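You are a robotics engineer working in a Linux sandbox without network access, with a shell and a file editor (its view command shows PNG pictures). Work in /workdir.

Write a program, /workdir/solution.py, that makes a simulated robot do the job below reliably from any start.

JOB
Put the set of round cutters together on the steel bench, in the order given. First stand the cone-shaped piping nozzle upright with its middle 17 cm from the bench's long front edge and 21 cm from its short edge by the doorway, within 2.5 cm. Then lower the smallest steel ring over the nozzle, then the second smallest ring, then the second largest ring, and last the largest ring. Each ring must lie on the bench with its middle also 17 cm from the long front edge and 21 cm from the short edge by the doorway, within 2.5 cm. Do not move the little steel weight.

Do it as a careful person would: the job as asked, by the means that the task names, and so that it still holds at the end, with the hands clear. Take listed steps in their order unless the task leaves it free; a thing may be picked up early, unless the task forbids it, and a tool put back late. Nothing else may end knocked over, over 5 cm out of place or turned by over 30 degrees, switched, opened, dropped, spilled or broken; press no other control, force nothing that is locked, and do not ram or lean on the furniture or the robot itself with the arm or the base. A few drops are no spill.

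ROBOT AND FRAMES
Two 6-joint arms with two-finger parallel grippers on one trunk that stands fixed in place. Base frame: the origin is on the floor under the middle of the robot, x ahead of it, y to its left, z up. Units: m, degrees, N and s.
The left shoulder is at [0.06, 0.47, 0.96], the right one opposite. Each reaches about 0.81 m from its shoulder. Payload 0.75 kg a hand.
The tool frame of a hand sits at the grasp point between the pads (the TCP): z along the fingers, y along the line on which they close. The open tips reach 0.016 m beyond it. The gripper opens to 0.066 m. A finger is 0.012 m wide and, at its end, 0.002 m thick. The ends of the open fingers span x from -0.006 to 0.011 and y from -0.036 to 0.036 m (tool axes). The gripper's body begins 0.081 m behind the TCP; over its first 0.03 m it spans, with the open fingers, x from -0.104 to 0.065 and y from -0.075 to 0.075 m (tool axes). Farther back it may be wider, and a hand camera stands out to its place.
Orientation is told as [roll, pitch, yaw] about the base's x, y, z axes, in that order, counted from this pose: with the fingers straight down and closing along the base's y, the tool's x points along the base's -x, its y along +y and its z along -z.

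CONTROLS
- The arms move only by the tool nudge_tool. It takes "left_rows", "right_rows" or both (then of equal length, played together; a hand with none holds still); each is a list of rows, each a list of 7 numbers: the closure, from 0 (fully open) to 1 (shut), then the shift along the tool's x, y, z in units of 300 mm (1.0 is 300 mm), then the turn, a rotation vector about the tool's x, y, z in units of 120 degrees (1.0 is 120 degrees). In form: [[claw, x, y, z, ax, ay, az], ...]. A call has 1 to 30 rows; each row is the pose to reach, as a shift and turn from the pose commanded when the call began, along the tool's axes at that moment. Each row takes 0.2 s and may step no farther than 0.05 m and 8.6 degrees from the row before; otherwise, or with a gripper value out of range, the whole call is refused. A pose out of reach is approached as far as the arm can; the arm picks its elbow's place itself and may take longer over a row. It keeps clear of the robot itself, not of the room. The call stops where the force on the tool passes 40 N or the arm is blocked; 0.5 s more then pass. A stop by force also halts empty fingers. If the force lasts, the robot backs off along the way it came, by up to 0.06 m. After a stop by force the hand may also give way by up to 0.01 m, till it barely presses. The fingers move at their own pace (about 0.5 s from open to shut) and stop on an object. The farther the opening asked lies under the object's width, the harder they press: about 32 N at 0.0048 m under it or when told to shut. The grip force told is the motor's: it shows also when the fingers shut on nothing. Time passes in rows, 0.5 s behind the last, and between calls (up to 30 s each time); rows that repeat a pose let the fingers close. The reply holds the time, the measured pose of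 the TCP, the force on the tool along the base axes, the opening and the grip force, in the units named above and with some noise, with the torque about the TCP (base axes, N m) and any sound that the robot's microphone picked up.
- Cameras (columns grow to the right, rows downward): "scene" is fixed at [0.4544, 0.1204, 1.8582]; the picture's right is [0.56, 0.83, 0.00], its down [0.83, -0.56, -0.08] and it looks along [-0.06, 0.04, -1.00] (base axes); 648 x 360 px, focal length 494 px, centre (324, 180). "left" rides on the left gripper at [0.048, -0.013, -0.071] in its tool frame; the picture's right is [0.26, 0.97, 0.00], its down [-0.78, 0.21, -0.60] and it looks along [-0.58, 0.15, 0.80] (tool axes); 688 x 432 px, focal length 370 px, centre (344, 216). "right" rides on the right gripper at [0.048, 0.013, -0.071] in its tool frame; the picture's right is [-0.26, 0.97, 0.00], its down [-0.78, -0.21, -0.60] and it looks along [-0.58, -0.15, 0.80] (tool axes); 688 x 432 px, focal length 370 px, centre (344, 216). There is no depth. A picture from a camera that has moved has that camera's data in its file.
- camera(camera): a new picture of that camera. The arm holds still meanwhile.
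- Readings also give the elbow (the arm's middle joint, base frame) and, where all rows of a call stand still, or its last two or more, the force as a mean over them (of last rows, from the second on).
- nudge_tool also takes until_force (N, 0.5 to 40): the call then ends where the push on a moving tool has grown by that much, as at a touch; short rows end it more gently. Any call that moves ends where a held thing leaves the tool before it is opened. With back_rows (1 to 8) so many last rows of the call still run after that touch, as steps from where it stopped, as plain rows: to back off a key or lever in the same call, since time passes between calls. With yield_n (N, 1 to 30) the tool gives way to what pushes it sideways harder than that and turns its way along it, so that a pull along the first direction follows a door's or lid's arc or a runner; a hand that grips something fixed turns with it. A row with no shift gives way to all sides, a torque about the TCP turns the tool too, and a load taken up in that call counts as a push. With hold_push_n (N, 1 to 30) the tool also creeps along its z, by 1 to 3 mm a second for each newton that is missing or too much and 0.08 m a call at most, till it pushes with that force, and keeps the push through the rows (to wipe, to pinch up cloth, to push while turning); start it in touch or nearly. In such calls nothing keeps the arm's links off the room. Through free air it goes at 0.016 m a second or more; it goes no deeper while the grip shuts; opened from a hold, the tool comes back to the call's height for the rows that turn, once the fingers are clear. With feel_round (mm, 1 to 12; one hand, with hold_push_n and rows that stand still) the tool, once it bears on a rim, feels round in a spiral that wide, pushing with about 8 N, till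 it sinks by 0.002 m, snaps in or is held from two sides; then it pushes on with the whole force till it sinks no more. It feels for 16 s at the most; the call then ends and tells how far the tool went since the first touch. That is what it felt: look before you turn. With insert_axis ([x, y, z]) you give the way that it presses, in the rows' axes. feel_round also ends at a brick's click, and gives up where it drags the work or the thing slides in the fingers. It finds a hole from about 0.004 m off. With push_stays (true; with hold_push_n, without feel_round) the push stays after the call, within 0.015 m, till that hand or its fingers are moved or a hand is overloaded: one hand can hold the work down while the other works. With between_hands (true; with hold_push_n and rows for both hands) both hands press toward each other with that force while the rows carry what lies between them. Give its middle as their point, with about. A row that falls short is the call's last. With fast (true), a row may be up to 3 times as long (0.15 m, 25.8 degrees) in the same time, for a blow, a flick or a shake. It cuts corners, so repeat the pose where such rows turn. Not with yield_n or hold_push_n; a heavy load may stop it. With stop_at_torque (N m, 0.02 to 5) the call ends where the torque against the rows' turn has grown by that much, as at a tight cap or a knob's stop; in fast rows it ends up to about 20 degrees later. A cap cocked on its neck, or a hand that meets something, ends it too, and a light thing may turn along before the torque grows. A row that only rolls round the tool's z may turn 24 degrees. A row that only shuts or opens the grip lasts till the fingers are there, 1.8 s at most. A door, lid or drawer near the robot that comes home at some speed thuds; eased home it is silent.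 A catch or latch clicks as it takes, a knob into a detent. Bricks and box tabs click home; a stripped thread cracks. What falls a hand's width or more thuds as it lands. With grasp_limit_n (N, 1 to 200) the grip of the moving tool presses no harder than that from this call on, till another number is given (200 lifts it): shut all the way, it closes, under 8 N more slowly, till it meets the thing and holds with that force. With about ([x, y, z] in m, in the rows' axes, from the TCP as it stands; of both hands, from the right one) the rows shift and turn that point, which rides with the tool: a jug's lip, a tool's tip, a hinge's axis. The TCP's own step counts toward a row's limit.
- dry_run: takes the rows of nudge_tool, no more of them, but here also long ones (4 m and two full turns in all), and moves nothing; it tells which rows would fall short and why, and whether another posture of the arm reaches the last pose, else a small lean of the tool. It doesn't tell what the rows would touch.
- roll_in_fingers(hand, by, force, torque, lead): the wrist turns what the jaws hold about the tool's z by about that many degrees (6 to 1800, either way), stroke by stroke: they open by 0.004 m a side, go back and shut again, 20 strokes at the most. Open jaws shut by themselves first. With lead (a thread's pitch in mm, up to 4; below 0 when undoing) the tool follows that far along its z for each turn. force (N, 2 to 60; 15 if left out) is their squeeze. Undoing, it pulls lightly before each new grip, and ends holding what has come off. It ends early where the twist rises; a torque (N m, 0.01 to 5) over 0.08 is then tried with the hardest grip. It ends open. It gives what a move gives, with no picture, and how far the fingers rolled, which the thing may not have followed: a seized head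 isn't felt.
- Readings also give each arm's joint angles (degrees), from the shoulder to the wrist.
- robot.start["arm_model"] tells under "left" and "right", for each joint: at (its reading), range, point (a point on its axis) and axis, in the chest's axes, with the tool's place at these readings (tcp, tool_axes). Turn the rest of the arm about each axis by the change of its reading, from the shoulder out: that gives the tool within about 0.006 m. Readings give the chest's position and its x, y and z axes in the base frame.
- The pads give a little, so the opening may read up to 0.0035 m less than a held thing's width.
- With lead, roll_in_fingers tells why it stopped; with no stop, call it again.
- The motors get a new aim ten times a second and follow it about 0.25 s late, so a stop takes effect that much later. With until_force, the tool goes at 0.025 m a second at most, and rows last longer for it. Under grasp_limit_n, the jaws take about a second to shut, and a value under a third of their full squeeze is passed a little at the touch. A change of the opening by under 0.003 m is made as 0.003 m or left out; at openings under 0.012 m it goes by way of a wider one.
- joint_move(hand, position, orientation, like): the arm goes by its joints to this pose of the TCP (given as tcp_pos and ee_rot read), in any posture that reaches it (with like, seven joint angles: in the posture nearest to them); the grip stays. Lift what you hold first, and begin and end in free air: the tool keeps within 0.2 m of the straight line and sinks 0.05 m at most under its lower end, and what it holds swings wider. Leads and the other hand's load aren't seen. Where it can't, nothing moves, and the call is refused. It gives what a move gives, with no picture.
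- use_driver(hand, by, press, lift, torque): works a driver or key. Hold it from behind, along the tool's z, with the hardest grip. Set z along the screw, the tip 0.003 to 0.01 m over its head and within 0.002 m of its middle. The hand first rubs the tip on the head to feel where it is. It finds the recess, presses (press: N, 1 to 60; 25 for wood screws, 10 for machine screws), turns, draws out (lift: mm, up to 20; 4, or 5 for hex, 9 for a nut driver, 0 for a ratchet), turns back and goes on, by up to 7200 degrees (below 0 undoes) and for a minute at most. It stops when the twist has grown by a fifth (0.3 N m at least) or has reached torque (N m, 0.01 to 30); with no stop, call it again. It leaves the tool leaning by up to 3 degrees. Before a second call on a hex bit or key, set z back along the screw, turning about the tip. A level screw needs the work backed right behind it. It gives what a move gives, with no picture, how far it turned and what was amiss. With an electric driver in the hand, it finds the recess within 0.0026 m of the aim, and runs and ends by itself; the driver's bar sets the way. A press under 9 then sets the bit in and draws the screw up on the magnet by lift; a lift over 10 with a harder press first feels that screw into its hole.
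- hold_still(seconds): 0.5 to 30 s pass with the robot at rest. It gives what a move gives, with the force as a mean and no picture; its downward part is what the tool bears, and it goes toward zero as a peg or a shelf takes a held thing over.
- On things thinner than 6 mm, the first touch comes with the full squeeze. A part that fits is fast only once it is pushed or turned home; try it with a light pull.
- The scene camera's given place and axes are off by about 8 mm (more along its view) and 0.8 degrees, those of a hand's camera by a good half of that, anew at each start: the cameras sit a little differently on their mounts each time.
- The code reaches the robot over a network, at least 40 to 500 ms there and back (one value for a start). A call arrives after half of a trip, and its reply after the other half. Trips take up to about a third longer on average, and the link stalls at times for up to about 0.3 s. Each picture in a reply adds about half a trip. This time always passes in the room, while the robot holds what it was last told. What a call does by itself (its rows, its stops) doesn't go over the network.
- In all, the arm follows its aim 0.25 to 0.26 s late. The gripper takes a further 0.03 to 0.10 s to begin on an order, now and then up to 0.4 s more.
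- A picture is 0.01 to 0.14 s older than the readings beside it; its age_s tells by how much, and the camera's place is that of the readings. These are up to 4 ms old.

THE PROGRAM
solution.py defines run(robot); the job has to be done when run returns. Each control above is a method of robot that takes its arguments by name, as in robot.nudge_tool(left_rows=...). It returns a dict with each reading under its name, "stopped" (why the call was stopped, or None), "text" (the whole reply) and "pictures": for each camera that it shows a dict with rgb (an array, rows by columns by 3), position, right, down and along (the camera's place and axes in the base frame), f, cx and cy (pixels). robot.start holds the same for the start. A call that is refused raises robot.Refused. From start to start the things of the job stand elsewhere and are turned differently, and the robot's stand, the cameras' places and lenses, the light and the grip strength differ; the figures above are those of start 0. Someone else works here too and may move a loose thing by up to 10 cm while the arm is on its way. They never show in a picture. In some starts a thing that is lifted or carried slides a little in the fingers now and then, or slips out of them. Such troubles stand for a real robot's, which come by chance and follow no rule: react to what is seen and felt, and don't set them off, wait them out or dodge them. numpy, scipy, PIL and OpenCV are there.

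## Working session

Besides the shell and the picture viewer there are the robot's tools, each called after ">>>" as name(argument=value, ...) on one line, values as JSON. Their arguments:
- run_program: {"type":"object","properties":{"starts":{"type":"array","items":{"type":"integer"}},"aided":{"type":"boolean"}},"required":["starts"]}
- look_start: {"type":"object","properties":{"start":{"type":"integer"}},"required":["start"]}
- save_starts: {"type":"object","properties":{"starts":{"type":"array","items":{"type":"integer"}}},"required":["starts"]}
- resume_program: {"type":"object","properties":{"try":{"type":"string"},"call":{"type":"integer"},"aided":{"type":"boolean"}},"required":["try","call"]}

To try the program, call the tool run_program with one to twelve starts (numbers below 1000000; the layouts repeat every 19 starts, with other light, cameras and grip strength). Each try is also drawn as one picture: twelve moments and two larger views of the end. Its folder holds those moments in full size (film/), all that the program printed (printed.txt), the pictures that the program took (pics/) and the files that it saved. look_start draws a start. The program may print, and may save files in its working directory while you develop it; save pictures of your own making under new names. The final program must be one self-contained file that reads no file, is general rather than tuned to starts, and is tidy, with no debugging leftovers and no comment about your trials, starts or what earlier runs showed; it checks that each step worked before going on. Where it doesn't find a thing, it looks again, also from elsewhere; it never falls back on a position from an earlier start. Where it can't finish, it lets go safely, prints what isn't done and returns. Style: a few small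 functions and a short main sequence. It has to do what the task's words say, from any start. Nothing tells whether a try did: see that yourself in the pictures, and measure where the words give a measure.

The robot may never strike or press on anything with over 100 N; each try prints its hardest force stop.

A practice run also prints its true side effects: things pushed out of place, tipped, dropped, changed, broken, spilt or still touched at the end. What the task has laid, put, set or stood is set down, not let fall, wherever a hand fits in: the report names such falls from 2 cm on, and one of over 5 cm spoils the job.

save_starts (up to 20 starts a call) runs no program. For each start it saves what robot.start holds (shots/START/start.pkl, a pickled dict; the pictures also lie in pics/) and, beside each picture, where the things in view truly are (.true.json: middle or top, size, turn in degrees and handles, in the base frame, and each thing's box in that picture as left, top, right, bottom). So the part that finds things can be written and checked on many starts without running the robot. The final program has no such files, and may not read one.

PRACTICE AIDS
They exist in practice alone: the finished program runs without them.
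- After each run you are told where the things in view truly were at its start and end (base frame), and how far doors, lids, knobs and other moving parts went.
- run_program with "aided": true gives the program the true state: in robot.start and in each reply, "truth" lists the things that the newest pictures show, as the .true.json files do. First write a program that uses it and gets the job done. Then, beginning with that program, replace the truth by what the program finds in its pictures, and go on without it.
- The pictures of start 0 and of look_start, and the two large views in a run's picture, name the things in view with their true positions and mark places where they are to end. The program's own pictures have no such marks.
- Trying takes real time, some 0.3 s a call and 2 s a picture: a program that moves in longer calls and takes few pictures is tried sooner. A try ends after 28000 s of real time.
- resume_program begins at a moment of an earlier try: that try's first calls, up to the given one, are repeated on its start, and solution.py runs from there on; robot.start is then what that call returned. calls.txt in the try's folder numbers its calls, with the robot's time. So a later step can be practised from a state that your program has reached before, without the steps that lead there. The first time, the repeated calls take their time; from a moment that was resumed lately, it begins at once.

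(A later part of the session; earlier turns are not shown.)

```bash
cd /workdir && cat src/c_arm.py src/d_scene.py
```

```text
# ---------------------------------------------------------------- the arms

def hand_axes(yaw, tilt):
    """Tool axes with the fingers leaning by tilt toward the heading yaw; a tilt below 0 turns the camera's side up."""
    return yawed(yaw) @ pitched(-tilt) @ TOOL_DOWN


def between(start, end, pace):
    """Poses from start to end, at most pace and a few degrees apart."""
    gap = start.gap_to(end)
    count = int(np.ceil(max(np.linalg.norm(gap[:3]) / pace, np.linalg.norm(gap[3:]) / (2.8 * pace), 1e-6)))
    return [start.moved(gap[:3] * share, gap[3:] * share) for share in np.arange(1, count + 1) / count]


def aloft(pose):
    """The pose drawn back along the fingers till it is above all that stands on the bench."""
    return pose @ Pose([0, 0, max(0, BENCH_Z + 0.125 - pose.place[2]) / min(pose.axes[2, 2], -0.3)])


class Arm:
    """One arm: its model, its readings, and moves that allow for its soft joints."""
    UPPER, FORE, HAND, SPAN = 0.306, 0.300, 0.200, 0.066
    BODY = [box((-22, 22), (-76, 76), (-96, -72)), box((40, 62), (-26, 26), (-92, -71)),
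            box((-112, -20), (-24, 24), (-135, -86)), box((-35, 40), (-40, 40), (-200, -96))]
    # Degrees that a joint rests beyond its command after rising and after falling: at no reach, and more per metre.
    RISEN = np.array([[-0.1, -0.3, 0.0, -0.12, -0.1, -0.1], [0, 1.4, 0, 0, 0, 0]])
    FALLEN = np.array([[0.1, 0.15, 0.55, 0.12, 0.25, 0.1], [0, 4.5, 0, 0, 0, 0]])

    def __init__(self, robot, side):
        self.robot, self.side, self.reading = robot, side, robot.start
        chest = Pose(robot.start['chest position'], np.array(robot.start['chest axes']).T)
        self.shoulder = chest.carry(robot.start['arm_model'][side]['point'][1])
        self.claw, self.aim, self.adrift = 0.0, self.told, True
        # What the pictures tell of the readings' errors: the hand's twist, the camera's seat, the offset from the scene picture.
        self.twist, self.seat, self.offset = np.zeros(3), Pose(np.zeros(3)), np.zeros(3)

    def read(self, name):
        return np.array(self.reading[f'{self.side}_{name}'], float)

    @property
    def opening(self):
        return float(self.read('opening'))

    @property
    def told(self):
        """The tool's pose as the motors tell it."""
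        return Pose(self.read('tcp_pos'), Rotation.from_euler('xyz', self.read('ee_rot'), degrees=True).as_matrix() @ TOOL_DOWN)

    @property
    def tool(self):
        return self.twisted(self.told, 1)

    def heading(self, place):
        return bearing(place - self.shoulder)

    def twisted(self, pose, sense):
        return pose.moved(0, sense * yawed(self.heading(pose.place)) @ self.twist)

    def posture(self, pose):
        """The six joint angles for a pose, or for the nearest one that the arm stretches to."""
        wrist = pose.place - self.HAND * pose.axes[:, 2] - self.shoulder
        far = np.linalg.norm(wrist)
        rise, raised, bent = np.degrees(np.arccos(np.clip(
            [wrist[2] / far, (far ** 2 + self.UPPER ** 2 - self.FORE ** 2) / (2 * far * self.UPPER),
             (far ** 2 - self.UPPER ** 2 - self.FORE ** 2) / (2 * self.UPPER * self.FORE)], -1, 1)))
        hand = (yawed(bearing(wrist)) @ pitched(rise - raised + bent)).T @ pose.axes
        return np.array([bearing(wrist), rise - raised, bent, bearing(hand[:, 2]), lean(hand), bearing(hand[2] * [-1, 1, 1])])

    def chain(self, joints):
        """The places of the elbow and the wrist, and the tool's pose, at these joint angles."""
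        upper = Pose(self.shoulder, yawed(joints[0]) @ pitched(joints[1]))
        elbow = upper @ Pose(self.UPPER * UP, pitched(joints[2]))
        wrist = elbow @ Pose(self.FORE * UP, yawed(joints[3]) @ pitched(joints[4]) @ yawed(joints[5]))
        return elbow.place, wrist.place, wrist @ Pose(self.HAND * UP)

    def strain(self, *poses):
        """How awkward the worst of these poses is for the arm; out of reach it is infinite."""
        worst = 0
        for pose in poses:
            _, _, elbow, forearm, wrist, roll = self.posture(self.twisted(pose.moved(self.offset), -1))
            ease = min(1, (elbow - 16) / 32, (140 - elbow) / 10, (90 - abs(forearm)) / 30,
                       (120 - wrist) / 15, (wrist - 15) / 15, (168 - abs(roll)) / 6)
            if ease < 0:
                return np.inf
            worst = max(worst, 6 * (1 - ease) ** 2 + (lean(-pose.axes) / 45) ** 2 + (forearm / 50) ** 2 + (roll / 400) ** 2)
        return worst

    def send(self, aims):
        """Command a row for each pose."""
        rows = [[self.claw, *(self.aim.local(aim.place) / 0.3).tolist(),
                 *(np.degrees(turn_between(self.aim.axes, aim.axes) @ self.aim.axes) / 120).tolist()] for aim in aims]
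        self.reading = self.robot.nudge_tool(**{f'{self.side}_rows': rows})
        self.aim = aims[-1]
        if self.reading['stopped']:
            self.aim, self.adrift = self.told, True
            raise Stopped(f'the {self.side} arm {self.reading["stopped"]}')

    def move(self, *poses, pace=0.025):
        """Go straight from pose to pose, leading each joint by what friction holds it back."""
        here, joints, aims = self.told, self.posture(self.told), [self.aim]
        lag = joints - self.posture(self.aim)
        for pose in poses:
            for here in between(here, self.twisted(pose, -1), pace):
                wanted, reach = self.posture(here), np.array([1, apart(here.place, self.shoulder)])
                if np.abs(wanted - joints).max() > 90:
                    raise Trouble(f'the {self.side} wrist does not turn that far')
                band = np.array([reach @ self.RISEN, reach @ self.FALLEN])
                risen, fallen = band - self.adrift * band.mean(0)
                driven = np.abs(wanted - joints) > [0.04, 0.12, 0.06, 0.06, 0.06, 0.1]
                lag[driven] = np.where(wanted > joints, lag.clip(risen - 0.7, risen), lag.clip(fallen, fallen + 0.7))[driven]
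                joints[driven] = wanted[driven]
                aims += between(aims[-1], self.chain(joints - lag)[2], 0.048)
            aims += aims[-1:] * 2
        for first in range(1, len(aims), 30):
            self.send(aims[first:first + 30])

    def settle(self, pose, within=0.0015, pace=0.015):
        """Go to a pose and correct till the tool is there."""
        for _ in range(4):
            self.move(pose, pace=pace)
            miss = np.linalg.norm((pose.place - self.tool.place) * [1, 1, 0.6])
            if miss < within:
                return
        if miss > 0.005:
            raise Trouble(f'something is in the way of the {self.side} hand')

    def turning(self, start, end):
        """Poses that lead to the end without the wrist taking a short cut through its stop."""
        first, last = self.posture(start), self.posture(end)
        count = int(abs(last[5] - first[5]) / 100) + 1
        return [self.chain(first + (last - first) * k / count)[2] for k in range(1, count)] + [end]

    def travel(self, pose):
        """Go to a pose, passing high over the bench."""
        self.move(aloft(self.tool), *self.turning(aloft(self.tool), aloft(pose)), pose, pace=0.04)

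    def park(self):
        """Go to the side of the robot, clear of the bench and of the scene camera's view."""
        place = self.shoulder * [1, 0.96, 1] + [0.18, 0, 0.13]
        pose = Pose(place, hand_axes(self.heading(place), 0))
        if np.linalg.norm(self.tool.place - place) > 0.04 and self.reading is not self.robot.start:
            self.travel(pose)
        if self.adrift:
            self.reading = self.robot.joint_move(hand=self.side, position=place.tolist(), orientation=[0, 0, self.heading(place)],
                                                 like=list(self.robot.start[f'{self.side}_joint angles']))
            self.adrift = bool(self.reading['stopped'])
            self.aim = self.told if self.adrift else pose

    def grip(self, opening):
        """Open or shut the fingers on the spot."""
        self.claw = float(np.clip(1 - opening / self.SPAN, 0, 1))
        self.send([self.aim] * 4)

    def links(self):
        """Convex bodies that cover the arm."""
        elbow, wrist, _ = self.chain(self.posture(self.told))
        cube = box((-45, 45), (-45, 45), (-45, 45))
        limbs = [np.vstack([cube + elbow, cube + end]) for end in (self.shoulder, wrist)]
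        return limbs + [self.tool.carry(part) for part in self.BODY + Fingers(self.opening).bodies()]

    def calibrate(self, picture):
        """Find how the hand's camera sits, from the open fingers in its picture."""
        seen = find(View(picture), Fingers(self.SPAN), self.told, (0.004, 0.005, 0.01, 0.01))
        self.seat = seen.pose.inverse() @ self.told

    def look(self):
        """A new picture from the hand, with the fingers left out."""
        view = View(self.robot.camera(camera=self.side)['pictures'][self.side], self.tool @ self.seat @ self.told.inverse())
        for finger in Fingers(self.opening).bodies():
            view.block(self.tool.carry(finger), 4)
        return view

    def level_by(self, pose):
        """Correct the hand's twist by a thing that stands level; tells that thing's corrected pose."""
        in_hand = self.tool.inverse() @ pose
        twist = self.twist + righting(pose.axes) @ yawed(self.heading(self.tool.place))
        if np.linalg.norm(twist) < np.radians(LEVEL):
            self.twist = twist
        return self.tool @ in_hand


# ---------------------------------------------------------------- the bench from above

def bench_grid(frame, xs, ys):
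    return frame.carry(np.dstack([*np.meshgrid(xs, ys, indexing='ij'), np.zeros((len(xs), len(ys)))]))


def peaks(scores, size, count):
    """The cells of the highest local maxima."""
    cells = np.argwhere(scores == ndimage.maximum_filter(scores, size, mode='wrap'))
    return [tuple(cell) for cell in cells[np.argsort(-scores[tuple(cells.T)])[:count]]]


def pattern_of(shape, lean):
    """How a shape shows from above, leaning so many cells per metre of height, as layers and a window."""
    cells = np.dstack(np.mgrid[-32:33, -32:33]) @ [1, 1j] + 1e-6
    slices = [(cells - lean * (level - 0.015), (np.interp(level, shape.levels, shape.radii) - shape.wall / 2) / CELL)
              for level in np.linspace(0, shape.height, 9)]
    gaps = np.array([abs(offsets) - radius for offsets, radius in slices])
    ways = np.array([(offsets / abs(offsets)) ** 2 for offsets, _ in slices])
    outside, inside = gaps.min(0), 1 / (1 + np.exp(gaps.min(0)))
    if shape in RINGS:
        edges = np.exp(-gaps[-1] ** 2 / 3) * ways[-1] + 0.6 * np.exp(-gaps[0] ** 2 / 3) * ways[0]
        wall, window = (outside < 0) & (gaps.max(0) > 0), outside < 5
        shine, shade = (0.5 - gaps[-1] ** 2 / 1.5) * np.exp(-gaps[-1] ** 2 / 1.5), -0.2 * (wall + inside)
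    else:
        edges = 0.6 * np.exp(-outside ** 2 / 3) * np.take_along_axis(ways, gaps.argmin(0)[None], 0)[0]
        wall, window = 2 * inside, outside < 8
        shine, shade = 0 * inside, -0.15 / (1 + np.exp(outside / 2 - 1)) + (0.3 if shape is WEIGHT else -0.1) * inside
    layers = [edges.real, edges.imag, np.maximum(abs(edges), 0.4 * wall) / 2, shine, shade]
    return np.float32(np.dstack(layers) * window[..., None]), np.float32(window)


class Overhead:
    """The scene picture laid flat, as layers: edge directions, edge strength, bright lines and shade."""

    def __init__(self, view):
        self.view, self.grid = view, bench_grid(Pose([0.086, -0.664, BENCH_Z]), np.arange(464) * CELL, np.arange(764) * CELL)
        pixels = view.pixels(self.grid + 0.015 * UP).astype(np.float32)
        grey = np.log(np.float32(view.rgb).mean(2) + 8)
        grey = cv2.remap(grey, pixels, None, cv2.INTER_CUBIC, borderMode=cv2.BORDER_REPLICATE)
        self.seen = view.sample(view.clear, pixels) > 0
        by_x, by_y = np.gradient(cv2.GaussianBlur(grey, (0, 0), 0.6))
        (xx, xy), yy = np.gradient(by_x), np.gradient(by_y, axis=1)
        edges = (by_x + 1j * by_y) ** 2 + (xx - yy + 2j * xy) * (xx + yy)
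        noise = 30 * np.percentile(abs(edges)[self.seen], 30) + 1e-6
        edges /= abs(edges) + noise
        shade = cv2.GaussianBlur(grey, (0, 0), 1) - (cv2.medianBlur(np.uint8(45 * grey), 61) + 0.5) / 45
        layers = [edges.real, edges.imag, abs(edges) / 2, -np.tanh((xx + yy) / np.sqrt(noise)) / 2, 0.4 * np.tanh(10 * shade)]
        self.layers = np.float32(np.dstack(layers) * self.seen[..., None])

    def likeness(self, shape):
        """How much each place looks like the shape standing there."""
        scores = np.zeros(self.seen.shape)
        for row, column in 50 * np.argwhere(self.seen[32:-32, 32:-32].reshape(8, 50, 14, 50).any((1, 3))):
            ray = self.grid[row + 57, column + 57] - self.view.camera.place
            pattern, window = pattern_of(shape, -ray[:2] @ [1, 1j] / ray[2] / CELL)
            tile = self.layers[row:row + 114, column:column + 114]
            match = sum(cv2.matchTemplate(tile[..., k], pattern[..., k], cv2.TM_CCORR) for k in range(5))
            power = cv2.matchTemplate((tile ** 2).sum(2), window, cv2.TM_CCORR)
            whole = (pattern ** 2).sum(2)
            shown = cv2.matchTemplate(np.float32(self.seen[row:row + 114, column:column + 114]), whole, cv2.TM_CCORR)
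            scores[row + 32:row + 82, column + 32:column + 82] = match / np.sqrt((power + 3) * (0.7 * shown + 0.3 * whole.sum()))
        return scores

    def keep(self, cells):
        """Leave out all but these cells."""
        self.seen &= cells
        self.layers *= self.seen[..., None]

    def leave_out(self, shape, place):
        ray = place - self.view.camera.place
        for level in (-0.015, shape.height - 0.015):
            self.keep(np.linalg.norm(self.grid - place + level * (ray / ray[2] - UP), axis=2) > shape.radius + 0.004)

    def clutter(self, spread):
        return cv2.GaussianBlur(2 * self.layers[..., 2], (0, 0), spread / CELL)

    def rings(self, rings):
        """The places of those of the rings that are seen, each on a spot of its own, the surest first."""
        if not rings:
            return {}
        scores = np.array([self.likeness(ring) * self.seen for ring in rings])
        spots = [np.s_[row - 6:row + 7, column - 6:column + 7] for row, column in peaks(scores.max(0), 35, 6)]
        table = np.array([[score[spot].max(initial=0) for spot in spots] for score in scores])
        pairs = sorted(zip(*linear_sum_assignment(table, maximize=True)), key=lambda pair: -table[pair])
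        return {rings[k]: self.grid[spots[at]][peaks(scores[k][spots[at]], 1, 1)[0]] for k, at in pairs if table[k, at] > 0.36}

    def nearest(self, shape, place):
        """Where the shape most likely stands, close to a place."""
        scores = self.likeness(shape) - (np.linalg.norm(self.grid - place, axis=2) / 0.08) ** 2
        return self.grid[np.unravel_index(scores.argmax(), scores.shape)]

    def small_things(self):
        """The places of small lone things, the most like the nozzle first."""
        nozzle, weight = self.likeness(NOZZLE), self.likeness(WEIGHT)
        scores = (np.maximum(nozzle, weight) - np.maximum(self.clutter(0.035) - 0.2, 0)) * self.seen
        cells = [cell for cell in peaks(scores, 21, 5) if scores[cell] > 0.38]
        return [self.grid[cell] for cell in sorted(cells, key=lambda cell: 0.5 * weight[cell] - nozzle[cell] - scores[cell] / 2)]

    def free_places(self):
        room = ndimage.distance_transform_edt(self.seen & (self.clutter(0.004) < 0.3)) * CELL
        return self.grid[::15, ::15][room[::15, ::15] > 0.045]


def level_slopes(view, grid):
    """The slopes of brightness and of tint along a grid's two directions, and what of the grid is in sight."""
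    pixels = view.pixels(grid)
    colours = np.log(view.sample(np.float32(view.rgb), pixels) + 8)
    seen = cv2.erode(view.sample(view.clear, pixels), np.ones((5, 5))) > 0
    slopes = []
    for layer, blur in ((colours.mean(2), 0.6), (colours[..., 0] - colours[..., 2], 1.0)):
        by_x, by_y = np.gradient(cv2.GaussianBlur(layer, (0, 0), blur))
        size = np.hypot(by_x, by_y)
        slopes.append(seen * (by_x + 1j * by_y) / np.hypot(size, 4 * np.percentile(size[seen], 30) + 0.01))
    return np.complex64(np.dstack(slopes)), np.float32(seen)


def first_lines(slopes, seen):
    """For a line from each cell along its row: how surely it is a long edge with no other close inside it."""
    def along(cells):
        return cv2.blur(cells, (130, 1), anchor=(0, 0), borderType=cv2.BORDER_CONSTANT)
    strength = np.abs(cv2.blur(slopes, (15, 1))).max(2)
    crest = strength >= cv2.dilate(strength, np.ones((3, 1)))
    edge = cv2.dilate(np.clip(4 * strength - 1, 0, 1) * crest, np.ones((3, 1)))
    support = along(edge * seen) / (along(seen) + 0.1)
    sure = np.clip((support - 0.35) / 0.3, 0, 1)
    return sure - np.roll(cv2.dilate(sure, np.ones((50, 1)), anchor=(0, 0)), -4, 0) + support


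def corner_at(view, places, yaw):
    """The best corner whose short edge runs at this yaw: near the robot, and with these places on it."""
    frame, steps = Pose(np.median(places, axis=0), yawed(yaw)), np.arange(-0.45, 0.35, 0.0025)
    grid = bench_grid(frame, steps, steps)
    slopes, seen = level_slopes(view, grid)
    front, side = first_lines(slopes.real, seen), first_lines(slopes.imag.swapaxes(0, 1), seen.T).T
    lines = 0.7 * np.minimum(front, side) + 0.15 * (front + side)
    held = sum(np.outer(steps < x, steps < y) for x, y, _ in frame.local(places))
    scores = lines + 0.2 * held - np.hypot(grid[..., 0], grid[..., 1])
    cell = np.unravel_index(scores.argmax(), scores.shape)
    return scores[cell] * (lines[cell] > 1), yaw, Pose(grid[cell], frame.axes)


def find_corner(view):
    """The near corner of the bench that the rings lie on, with x along the short edge and y along the front edge."""
    places = np.array(list(Overhead(view).rings(RINGS).values()))
    if not len(places):
        raise Trouble('no ring is seen from above')
    _, yaw, _ = max(corner_at(view, places, yaw) for yaw in np.arange(-134, 45, 2))
    score, _, corner = max(corner_at(view, places, yaw + change) for change in np.arange(-2, 2.1, 0.5))
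    if score <= 0:
        raise Trouble("the bench's corner is not seen")
    return corner


def find_bowl(view, corner):
    """The place of the mixing bowl, or None."""
    guesses = bench_grid(corner, [0.2, 0.45], [0.2, 0.45]).reshape(-1, 3)
    seen = max((find(view, BOWL, Pose(guess), (0.08, 0.001, 0.01, 0.01), 3) for guess in guesses),
               key=lambda sighting: sighting.score)
    return seen.pose.place if seen.score > 0.1 else None


class Survey:
    """What lies where on the bench, given the things that have been put together."""

    def __init__(self, view, corner, placed):
        top = Overhead(view)
        top.keep((corner.local(top.grid)[..., :2] > 0.008).all(2))
        self.goal, self.placed = corner.carry([FROM_FRONT, FROM_SIDE, 0]), list(placed)
        self.nest = top.nearest(placed[-1], self.goal) if placed else self.goal
        self.things = [(shape, self.nest) for shape in placed]
        bowl = find_bowl(view, corner)
        self.things += [] if bowl is None else [(BOWL, bowl)]
        for shape, place in self.things:
            top.leave_out(shape, place)
        self.rings = top.rings([ring for ring in RINGS if ring not in placed])
        for ring, place in self.rings.items():
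            top.leave_out(ring, place)
        self.small = top.small_things()
        self.things += list(self.rings.items()) + [(NOZZLE, place) for place in self.small]
        free = [place for place in top.free_places() if 0.09 < apart(place, self.goal) < 0.18]
        self.free = free[::len(free) // 10 + 1]

    def places_of(self, shape):
        """Where a shape may be, the likeliest place first."""
        return self.small if shape is NOZZLE else [self.rings[shape]] if shape in self.rings else []

    def in_way_of(self, shape):
        """A loose ring that leaves no room for a shape at the nest, or None."""
        return next((ring for ring, place in self.rings.items()
                     if ring is not shape and apart(place, self.nest) < ring.radius + shape.radius + 0.012), None)

    def others(self, shape, start, nest=True):
        """All things but the one that lies at the start, with or without those of the nest."""
        return [(other, place) for other, place in self.things
                if (nest if place is self.nest else other is not shape or apart(place, start) > 0.03)]
```

```bash
cd /workdir && cat src/e_plan.py
```

```text
# ---------------------------------------------------------------- planning

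def is_wide(shape):
    """Rings too wide for the hand are pinched by their wall."""
    return 2 * shape.radius > Arm.SPAN - 0.006


def gape(shape):
    """How far the fingers open to take a shape."""
    return 0.028 if is_wide(shape) else min(Arm.SPAN, 2 * shape.radius + 0.018)


def hold_of(shape, tilt, side):
    """The pose of a gripped thing in the tool's axes."""
    axes = hand_axes(0, tilt)
    if is_wide(shape):
        return Pose([0, side * (shape.radius - shape.wall / 2), shape.height - 0.008] - axes @ [0.004, 0, 0.016], axes).inverse()
    return Pose(0.02 * UP - axes @ [0.004, 0, 0.009], axes).inverse()


def holding(hold, pose, axes):
    """The tool pose, near these axes, that has a held thing at a pose, whatever its spin."""
    trim = np.cross((axes @ hold.axes)[:, 2], pose.axes[:, 2])
    axes = turn(unit(trim) * np.interp(np.linalg.norm(trim), (0.035, 0.22, 0.23), (0, 0.2, 0))) @ axes
    return Pose(pose.place - axes @ hold.place, axes)


def hover(place, axes):
    """A tool pose from which the hand's camera sees a place on the bench well."""
    pose = Pose(place + 0.015 * UP, axes) @ Pose([0.03, 0, -0.09])
    return pose.moved(UP * max(0, place[2] + 0.085 - pose.place[2]))


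def hand_parts(opening):
    return np.array(Arm.BODY + [part for finger in Fingers.BOXES for part in Fingers(opening).both(finger)])


def clearance(tool, parts, points):
    """How near the hand comes to any of the points; the fingertips may come nearer to the bench than its body."""
    local = tool.local(points)[:, None]
    gaps = np.maximum(np.maximum(parts.min(1) - local, local - parts.max(1)), 0)
    heights = tool.carry(parts)[..., 2].min(1) - BENCH_Z
    return min(np.sqrt((gaps ** 2).sum(2).min()), heights[:len(Arm.BODY)].min() - 0.004, heights.min() + 0.012)


def stances(arms, shape, pose, things):
    """For each arm, tilt and side of the grip: the hand's ways to hold a thing at a pose, as (strain, spin, axes)."""
    points = np.vstack([other.skin(Pose(place)) for other, place in things if apart(place, pose.place) < 0.25] + [UP])
    parts, place = hand_parts(gape(shape)), np.r_[shape.middle(pose)[:2], BENCH_Z]
    leaning = Pose(pose.place, turn(-righting(pose.axes)))
    frames = [leaning @ Pose(np.zeros(3), yawed(bearing(pose.axes[:, 2]) + yaw)) for yaw in range(0, 360, 10)]
    ways = {}
    for tilt, side in itertools.product(range(-140, 141, 5), (1, -1) if is_wide(shape) else (0,)):
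        grip = hold_of(shape, tilt, side).inverse()
        tools = [frame @ grip for frame in frames]
        for arm, tool in itertools.product(arms, [tool for tool in tools if tool.axes[2, 0] < 0.72 and tool.axes[2, 2] < -0.49]):
            strain = arm.strain(tool.moved(0.05 * UP), aloft(tool), aloft(hover(place, tool.axes)))
            if strain < np.inf:
                strain += 12 * max(0, 1 - clearance(tool, parts, points) / 0.016) ** 2
                ways.setdefault((arm, tilt, side), []).append((strain, arm.posture(tool) @ [1, 0, 0, 0, 0, -1], tool.axes))
    return {way: sorted(choices, key=lambda choice: choice[0])[:8] for way, choices in ways.items()}


def blindness(arm, tilt, side):
    """How badly the hand's camera sees the nest through a ring that is held in this way."""
    behind_finger = side == {'left': -1, 'right': 1}[arm.side]
    return min(12, (max(0, tilt + (25 if behind_finger else 10)) / 10) ** 2) + 1.5 * behind_finger


class Plan:
    """The easiest way to carry a shape from one pose to another in one grip; a fallen thing may be stood up aslant."""

    def __init__(self, shape, start, taking, end, putting, nests):
        self.shape, self.start, self.end, self.nests, self.strain = shape, start, end, nests, np.inf
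        slants = (0, 20, -20) if lean(start.axes) > 60 > lean(end.axes) else (0,)
        for ((arm, tilt, side), takes), slant in itertools.product(taking.items(), slants):
            extra = blindness(arm, tilt, side) * (nests and shape in RINGS) + abs(slant) / 10
            for take, put in itertools.product(takes, putting.get((arm, tilt + slant, side), [])):
                strain = take[0] + put[0] + extra + ((take[1] - put[1]) / 120) ** 2
                if strain < self.strain and abs(take[1] - put[1]) < 170:
                    self.strain, self.arm, self.tilt, self.side = strain, arm, tilt, side
                    self.taking, self.putting = take[2], put[2]


def stopovers(arms, survey, shape, start):
    """Poses in which a thing may be put down on its way: upright, or if it has fallen also with its foot away from an arm."""
    poses = [Pose(place) for place in survey.free]
    if lean(start.axes) > 60:
        poses += [shape.resting(place, lean(start.axes), arm.heading(place) + 180) for place in survey.free[::2] for arm in arms]
    return poses


def wary(ways, failures):
    """The ways to hold a thing, with more strain on those that are like a plan that failed."""
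    def doubt(arm, tilt, side):
        return sum(0.3 + 0.5 * (abs(tilt - plan.tilt) < 10 and side == plan.side) for plan in failures if plan.arm is arm)
    return {way: [(strain + doubt(*way), *rest) for strain, *rest in choices] for way, choices in ways.items()}


def plan_move(arms, survey, shape, start, aside, failures):
    """A plan that takes a thing to the nest, or to a free place if it is to go aside or has to change grips there."""
    things, nest = survey.others(shape, start.place), Pose(survey.nest)
    taking = wary(stances(arms, shape, start, things), [plan for plan in failures if plan.shape is shape])
    putting = stances(arms, shape, nest, survey.others(shape, start.place, nest=False))
    direct = Plan(shape, start, taking, nest, putting, True)
    choices = [(np.inf if aside else direct.strain, direct)]
    for stop in stopovers(arms, survey, shape, start) if taking and choices[0][0] > 8 else []:
        there = stances(arms, shape, stop, things)
        first, second = Plan(shape, start, taking, stop, there, False), Plan(shape, stop, there, nest, putting, True)
        choices.append((first.strain + second.strain + 2 + 5 * apart(start.place, stop.place), first))
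    cost, plan = min(choices, key=lambda choice: choice[0])
    if cost == np.inf:
        raise Trouble(f'the {shape.name} is out of reach')
    return plan
```

```bash
cd /workdir && cat src/f_job.py
```

```text
# ---------------------------------------------------------------- looking with the hand

# How far off a guess may be: metres level and upward, and degrees of lean.
ANYWHERE, ROUGH, NEAR, CLOSE = (0.03, 0.006, 10), (0.016, 0.007, 3), (0.007, 0.004, 2), (0.003, 0.003, 1.5)
ON_BENCH, BESIDE, NUDGED = (0.016, 0.003, 1), (0.004, 0.0005, 0.1), (0.0015, 0.001, 0.1)
HELD, SLID = (0.003, 0.003, 3), (0.008, 0.008, 10)


def sighting(view, shape, guess, doubt):
    return find(view, shape, guess, (*doubt, 20 if shape is NOZZLE else 0.01))


def sight(view, shape, guess, doubt, share=0.15, support=0.45):
    """The pose of a shape near a guess, or None if the picture does not show it there."""
    seen = sighting(view, shape, guess, doubt)
    plain = seen.support > support and seen.share > share
    return seen.pose if plain and abs(seen.pose.place[2] - guess.place[2]) < 0.002 + 2 * doubt[1] else None


def nested(shape):
    """A shape as it shows in the nest."""
    return shape if shape is NOZZLE else Nest([(shape, Pose(np.zeros(3)))])


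def is_weight(view, pose):
    """Whether what was taken for the nozzle looks more like the weight."""
    place = NOZZLE.middle(pose) * [1, 1, 0] + UP * NOZZLE.skin(pose)[:, 2].min()
    return sighting(view, WEIGHT, Pose(place), NEAR).support > sighting(view, NOZZLE, pose, CLOSE).support


def seek(view, shape, place):
    """The pose of a shape about a place, however it has come to lie, or None."""
    guesses = [Pose(place), Pose(place + 0.028 * UP * (shape in RINGS))]
    guesses += [shape.resting(place, leaning, heading) for leaning in shape.leanings for heading in range(0, 360, 30)]
    best = max((sighting(view, shape, guess, ANYWHERE) for guess in guesses), key=lambda seen: seen.score)
    return best.pose if best.support > 0.5 and best.share > 0.5 else None


def views_of(arm, place, axes):
    """Pictures of a place on the bench, from one side and then from another."""
    for shift in ([0, 0, 0], [0.012, 0.025, -0.04]):
        arm.travel(hover(place, axes) @ Pose(shift))
        yield arm.look()


def inspect(arm, shape, expected, axes):
    """Find a shape where it is expected or near there; tells its pose as the arm has it, or None."""
    guess = expected.moved(arm.offset)
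    place = np.r_[shape.middle(guess)[:2], BENCH_Z + arm.offset[2]]
    for view in views_of(arm, place, axes):
        pose = sight(view, shape, guess, ROUGH, 0.5) or seek(view, shape, place)
        if pose and not (shape is NOZZLE and is_weight(view, pose)):
            return arm.level_by(pose)
    return None


def read_nest(arm, placed, place, axes):
    """Look at the things that were put together; tells the pose of each one that is there, from the outermost in."""
    best = {}
    for view in views_of(arm, place + arm.offset, axes):
        found, guess = {}, Pose(place + arm.offset)
        for shape in placed[::-1]:
            pose = sight(view, nested(shape), guess, BESIDE if found else ON_BENCH, 0.15 if found else 0.5)
            if pose:
                found[shape] = guess = pose
                view.screens.append((shape, pose))
            elif not found:
                break
        best = max(best, found, key=len)
        if len(best) == len(placed):
            break
    return best


def follow_nest(view, found, doubt):
    """Find the nest again, first as a whole and then its outermost thing by itself; tells the new poses."""
    outer, before = next(iter(found.items()))
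    parts = [(shape, before.inverse() @ pose) for shape, pose in found.items()]
    whole = sight(view, Nest(parts), before, doubt, 0.1)
    if whole is None:
        raise Trouble('the nest is not seen through the ring in the hand')
    return {shape: whole @ at for shape, at in parts} | {outer: sight(view, nested(outer), whole, NUDGED) or whole}


# ---------------------------------------------------------------- handling

class Carry:
    """One thing on its way in one hand."""
    OVER_RINGS, OVER_TIP, DIP = 0.04, NOZZLE.height + 0.014, 16

    def __init__(self, plan, others):
        self.plan, self.arm, self.shape = plan, plan.arm, plan.shape
        self.hold, self.origin, self.height = hold_of(plan.shape, plan.tilt, plan.side), None, self.OVER_RINGS
        if any(other is NOZZLE and off_path(place, plan.start.place, plan.end.place) < plan.shape.radius + 0.02
               for other, place in others):
            self.height = self.OVER_TIP

    @property
    def pose(self):
        return self.arm.tool @ self.hold

    def at(self, pose, height=0.0, axes=None):
        """The tool pose that has the thing so high over a pose."""
        return holding(self.hold, pose.moved(height * UP), self.plan.putting if axes is None else axes)

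    def grasp(self, pose):
        """The tool pose that grips the thing at a pose, with the fingertips off the bench."""
        tool = self.at(pose, 0, self.plan.taking)
        room = tool.carry(hand_parts(gape(self.shape)))[..., 2].min() - self.shape.skin(pose)[:, 2].min()
        return tool.moved(UP * max(0, 0.001 - room))

    def take(self, pose):
        """Grip the thing that was seen at a pose, and lift it."""
        arm, shape = self.arm, self.shape
        arm.grip(gape(shape))
        arm.travel(self.grasp(pose) @ Pose([0, 0, -0.045]))
        arm.settle(self.grasp(pose) @ Pose([0, 0, -0.03]), within=0.003)
        pose = sight(arm.look(), shape, pose, CLOSE)
        if pose is None:
            raise Trouble(f'the {shape.name} is no longer where it was')
        arm.settle(self.grasp(pose), within=0.002)
        arm.grip(0)
        if not self.gripped():
            raise Trouble(f'the fingers did not get the {shape.name}')
        self.origin, self.hold = pose, arm.tool.inverse() @ pose
        arm.move(arm.tool.moved(self.height * UP), pace=0.015)

    def gripped(self):
        """Whether the fingers stand as far apart as the thing is thick."""
        width = 2 * self.shape.radius
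        least, most = (0.0005, 0.007) if is_wide(self.shape) else (min(width - 0.008, width * 0.8 - 0.01), width + 0.003)
        return least < self.arm.opening < most

    def check(self):
        """See how the thing sits in the fingers; tells the picture."""
        view = self.arm.look()
        poses = (sight(view, self.shape, self.pose, doubt, support=support)
                 for doubt, support in ((HELD, 0.45), (SLID, 0.45), (HELD, 0.3)))
        pose = self.gripped() and next(filter(None, poses), None)
        if not pose:
            raise Trouble(f'the {self.shape.name} is not seen in the hand')
        self.hold = self.arm.tool.inverse() @ pose
        view.screens.append((self.shape, pose))
        return view

    def sink(self, tool):
        """Go down to a tool pose in short steps; tells whether nothing bore the thing on the way."""
        left, before = self.arm.tool.place[2] - tool.place[2], np.inf
        while 0.0025 < left < before - 0.002:
            self.arm.move(tool.moved(UP * max(0, left - 0.005)), pace=0.005)
            left, before = self.arm.tool.place[2] - tool.place[2], left
        return left < 0.005

    def touch_down(self):
        """Sink straight down till the bench bears the thing."""
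        if self.sink(self.arm.tool.moved(-0.04 * UP)):
            raise Trouble(f'the {self.shape.name} finds no support')

    def set_down(self, pose):
        """Carry the thing to a pose and set it on the bench."""
        self.arm.move(self.at(pose, self.height))
        self.check()
        self.arm.settle(self.at(pose, 0.016), within=0.002)
        self.touch_down()

    def bring_over(self, nest, inner):
        """Carry a ring up to the nest, and then over the nozzle's tip."""
        short = nest.moved((self.shape.radius + inner.radius + 0.01) * unit(self.origin.place - nest.place))
        self.arm.move(self.at(short, self.height), self.at(short, self.OVER_TIP))
        self.check()
        self.arm.move(self.at(short, self.OVER_TIP), self.at(nest, self.OVER_TIP), pace=0.015)

    def dipped(self, rim, side, out, height, degrees):
        """The tool pose that has the ring's foot dip to one side, where it is so far outward and so high over a rim."""
        edge = Pose(rim.place + self.shape.radius * side)
        return edge.moved(out * side + height * UP, np.radians(degrees) * np.cross(UP, side)) @ edge.inverse() @ self.at(rim)

    def hook_over(self, rim):
        """Dip one side of the ring past the rim of another, draw it up to that ring's wall, and lay it level round it."""
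        arm, across = self.arm, self.plan.putting[:, 1]
        side = min(across, -across, key=lambda way: arm.strain(self.dipped(rim.moved(-arm.offset), way, 0, 0, self.DIP)))
        arm.move(self.dipped(rim, side, 0.003, 0.014, self.DIP), pace=0.02)
        self.sink(self.dipped(rim, side, 0.003, -0.002, self.DIP))
        arm.move(self.dipped(rim, side, -0.003, -0.007, self.DIP), self.dipped(rim, side, -0.004, -0.01, 0), pace=0.008)

    def lower_over(self, found):
        """Lower a ring round the things that were found in the nest, looking through it."""
        inner = next(iter(found))
        self.bring_over(found[inner], inner)
        for count in range(6):
            found = follow_nest(self.check(), found, NEAR)
            rim = found[inner] @ Pose(inner.height * UP)
            foot = rim.inverse() @ self.pose
            if lean(foot.axes) > 13:
                raise Trouble(f'the {self.shape.name} has turned in the fingers')
            if foot.place[2] < -0.007 and np.hypot(*foot.place[:2]) < self.shape.radius - inner.radius and lean(foot.axes) < 7:
                break
            with contextlib.suppress(Stopped):
                if foot.place[2] < 0.008:
                    self.arm.move(self.arm.tool.moved(0.02 * UP), pace=0.015)
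                if inner is not NOZZLE:
                    self.hook_over(rim)
                self.sink(self.at(rim, -0.015))
        else:
            raise Trouble(f'the {self.shape.name} does not go over the {inner.name}')
        self.sink(self.at(rim, 0.011 - inner.height))
        if not is_wide(self.shape):
            self.touch_down()

    def put_away(self):
        """Set the thing where it came from, or aside if it did not stand there, as long as the fingers have it."""
        if self.origin and self.gripped():
            pose, axes = (self.origin, self.plan.taking) if self.plan.nests else (self.plan.end.moved(self.arm.offset), None)
            self.arm.move(self.arm.tool.moved(UP * max(0, self.OVER_TIP + pose.place[2] - self.pose.place[2])),
                          self.at(pose, self.OVER_TIP, axes), self.at(pose, 0.02, axes), pace=0.015)
            self.touch_down()

    def let_go(self):
        self.arm.grip(max(self.arm.opening, 0.014 if is_wide(self.shape) else gape(self.shape)))
        self.arm.move(self.arm.tool @ Pose([0, 0, -0.05]), pace=0.015)
        self.arm.grip(Arm.SPAN)


# ---------------------------------------------------------------- the job

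class Job:
    """What has been put together so far, and where the other things were last seen or looked for in vain."""

    def __init__(self, robot):
        self.robot, self.corner, self.plan = robot, None, None
        self.placed, self.in_place, self.failed = [], [], []
        self.arms = [Arm(robot, side) for side in ('left', 'right')]
        self.last, self.misses, self.slack = {}, [], 0.008
        for arm in self.arms:
            arm.calibrate(robot.start['pictures'][arm.side])

    def survey(self):
        """Park the arms and look at the bench from above."""
        for arm in self.arms:
            arm.park()
        view = View(self.robot.camera(camera='scene')['pictures']['scene'])
        for link in self.arms[0].links() + self.arms[1].links():
            view.block(link, 2)
        self.corner = self.corner or find_corner(view)
        return Survey(view, self.corner, self.placed)

    def lead(self, survey, shape):
        """The most likely place of a shape among those that were searched least."""
        last = self.last.get(shape, survey.goal)
        spots = survey.places_of(shape)
        near = [spot for spot in spots if apart(spot, last) < 0.12 or shape not in self.last]
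        round_about = [last + yawed(yaw) @ [far, 0, 0] for far in (0.08, 0.18) for yaw in range(0, 360, 60)]
        places = near[:2] + [last] + spots + [place for place in round_about if (self.corner.local(place)[:2] > 0.02).all()]
        return min(places, key=lambda place: sum(apart(place, miss) < 0.015 for miss in self.misses))

    def align(self, offset):
        """Take note of how far the arms' readings lie from what the picture from above tells."""
        for arm in self.arms:
            arm.offset = offset

    def locate(self, survey, shape, aside):
        """Find a shape with a hand's camera; tells the plan for it and its pose as that arm has it."""
        expected = Pose(self.lead(survey, shape))
        self.misses.append(expected.place)
        for _ in range(3):
            on_nest = bool(self.placed) and apart(shape.middle(expected), survey.nest) < shape.radius + self.placed[-1].radius
            plan = plan_move(self.arms, survey, shape, expected, aside or on_nest, self.failed)
            pose = inspect(plan.arm, shape, expected, plan.taking)
            if pose is None:
                break
            seen = pose.moved(-plan.arm.offset)
            self.last[shape] = np.r_[shape.middle(seen)[:2], BENCH_Z]
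            alike = lean(expected.axes.T @ seen.axes) < LEVEL
            surveyed = any(np.array_equal(expected.place, place) for place in survey.places_of(shape))
            if alike and np.linalg.norm(seen.place - expected.place) < 0.022:
                self.align(pose.place - expected.place if surveyed else plan.arm.offset)
                self.misses.clear()
                return plan, pose
            if alike and surveyed and not self.placed and np.linalg.norm(pose.place - expected.place) < 0.055:
                self.align(pose.place - expected.place)
                self.misses.clear()
                raise Trouble(f'the cameras differ on the place of the {shape.name}; looking again')
            expected = seen
        raise Trouble(f'the {shape.name} is not where it seemed to be')

    def check_nest(self, survey, plan):
        """See that all that was placed still lies together; tells the pose of each, from the outermost in."""
        found = read_nest(plan.arm, self.placed, survey.nest, plan.putting)
        if not found or len(self.placed) == 2 > len(found):
            lost = self.placed[0 if found else -1]
            self.placed, self.last[lost] = ORDER[:ORDER.index(lost)], survey.nest
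            raise Trouble(f'the {lost.name} is not in its place')
        self.align(found[self.placed[-1]].place - survey.nest)
        self.in_place = [shape for shape, pose in found.items() if apart(pose.place - plan.arm.offset, survey.goal) < TOLERANCE]
        return found

    def move(self, survey, plan, pose):
        """Take a thing that was seen at a pose to where the plan has it end."""
        found = self.check_nest(survey, plan) if plan.nests and self.placed else None
        carry = Carry(plan, survey.others(plan.shape, plan.start.place, not plan.nests))
        try:
            carry.take(pose)
            if found:
                carry.lower_over(found)
            else:
                carry.set_down(plan.end.moved(plan.arm.offset))
        except Trouble:
            self.failed.append(plan)
            carry.put_away()
            raise
        finally:
            if carry.origin:
                self.last[plan.shape] = np.r_[(plan.shape.middle(carry.pose) - plan.arm.offset)[:2], BENCH_Z]
            carry.let_go()
        self.placed += [plan.shape] * plan.nests

    def step(self):
        """Look at the bench and do the next thing that is to do."""
        survey = self.survey()
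        if self.placed == [NOZZLE] and apart(survey.nest, survey.goal) > self.slack:
            self.placed, self.slack = [], self.slack + 0.002
        elif self.placed == ORDER:
            self.check_nest(survey, self.plan)
        else:
            due = ORDER[len(self.placed)]
            shape = survey.in_way_of(due) or due
            self.plan, pose = self.locate(survey, shape, shape is not due)
            fell_home = np.linalg.norm(pose.place - self.plan.arm.offset - survey.nest) < 0.012 and lean(pose.axes) < LEVEL
            if shape is due and self.placed and fell_home:
                self.placed.append(shape)
            else:
                self.move(survey, self.plan, pose)


def attempt(robot, action):
    """Do something and tell of any trouble on the way."""
    try:
        action()
    except (Trouble, robot.Refused) as trouble:
        print(f'Trouble: {trouble}')


def run(robot):
    job, furthest, in_vain = Job(robot), 0, 0
    while len(job.in_place) < len(ORDER) and in_vain < PATIENCE:
        attempt(robot, job.step)
        in_vain = 0 if len(job.placed) > furthest else in_vain + 1
        furthest = max(furthest, len(job.placed))
    for arm in job.arms:
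        attempt(robot, arm.park)
    missing = [shape.name for shape in ORDER if shape not in job.in_place]
    print(f'Not done. Not seen in place: {", ".join(missing)}.' if missing else 'Done.')
```

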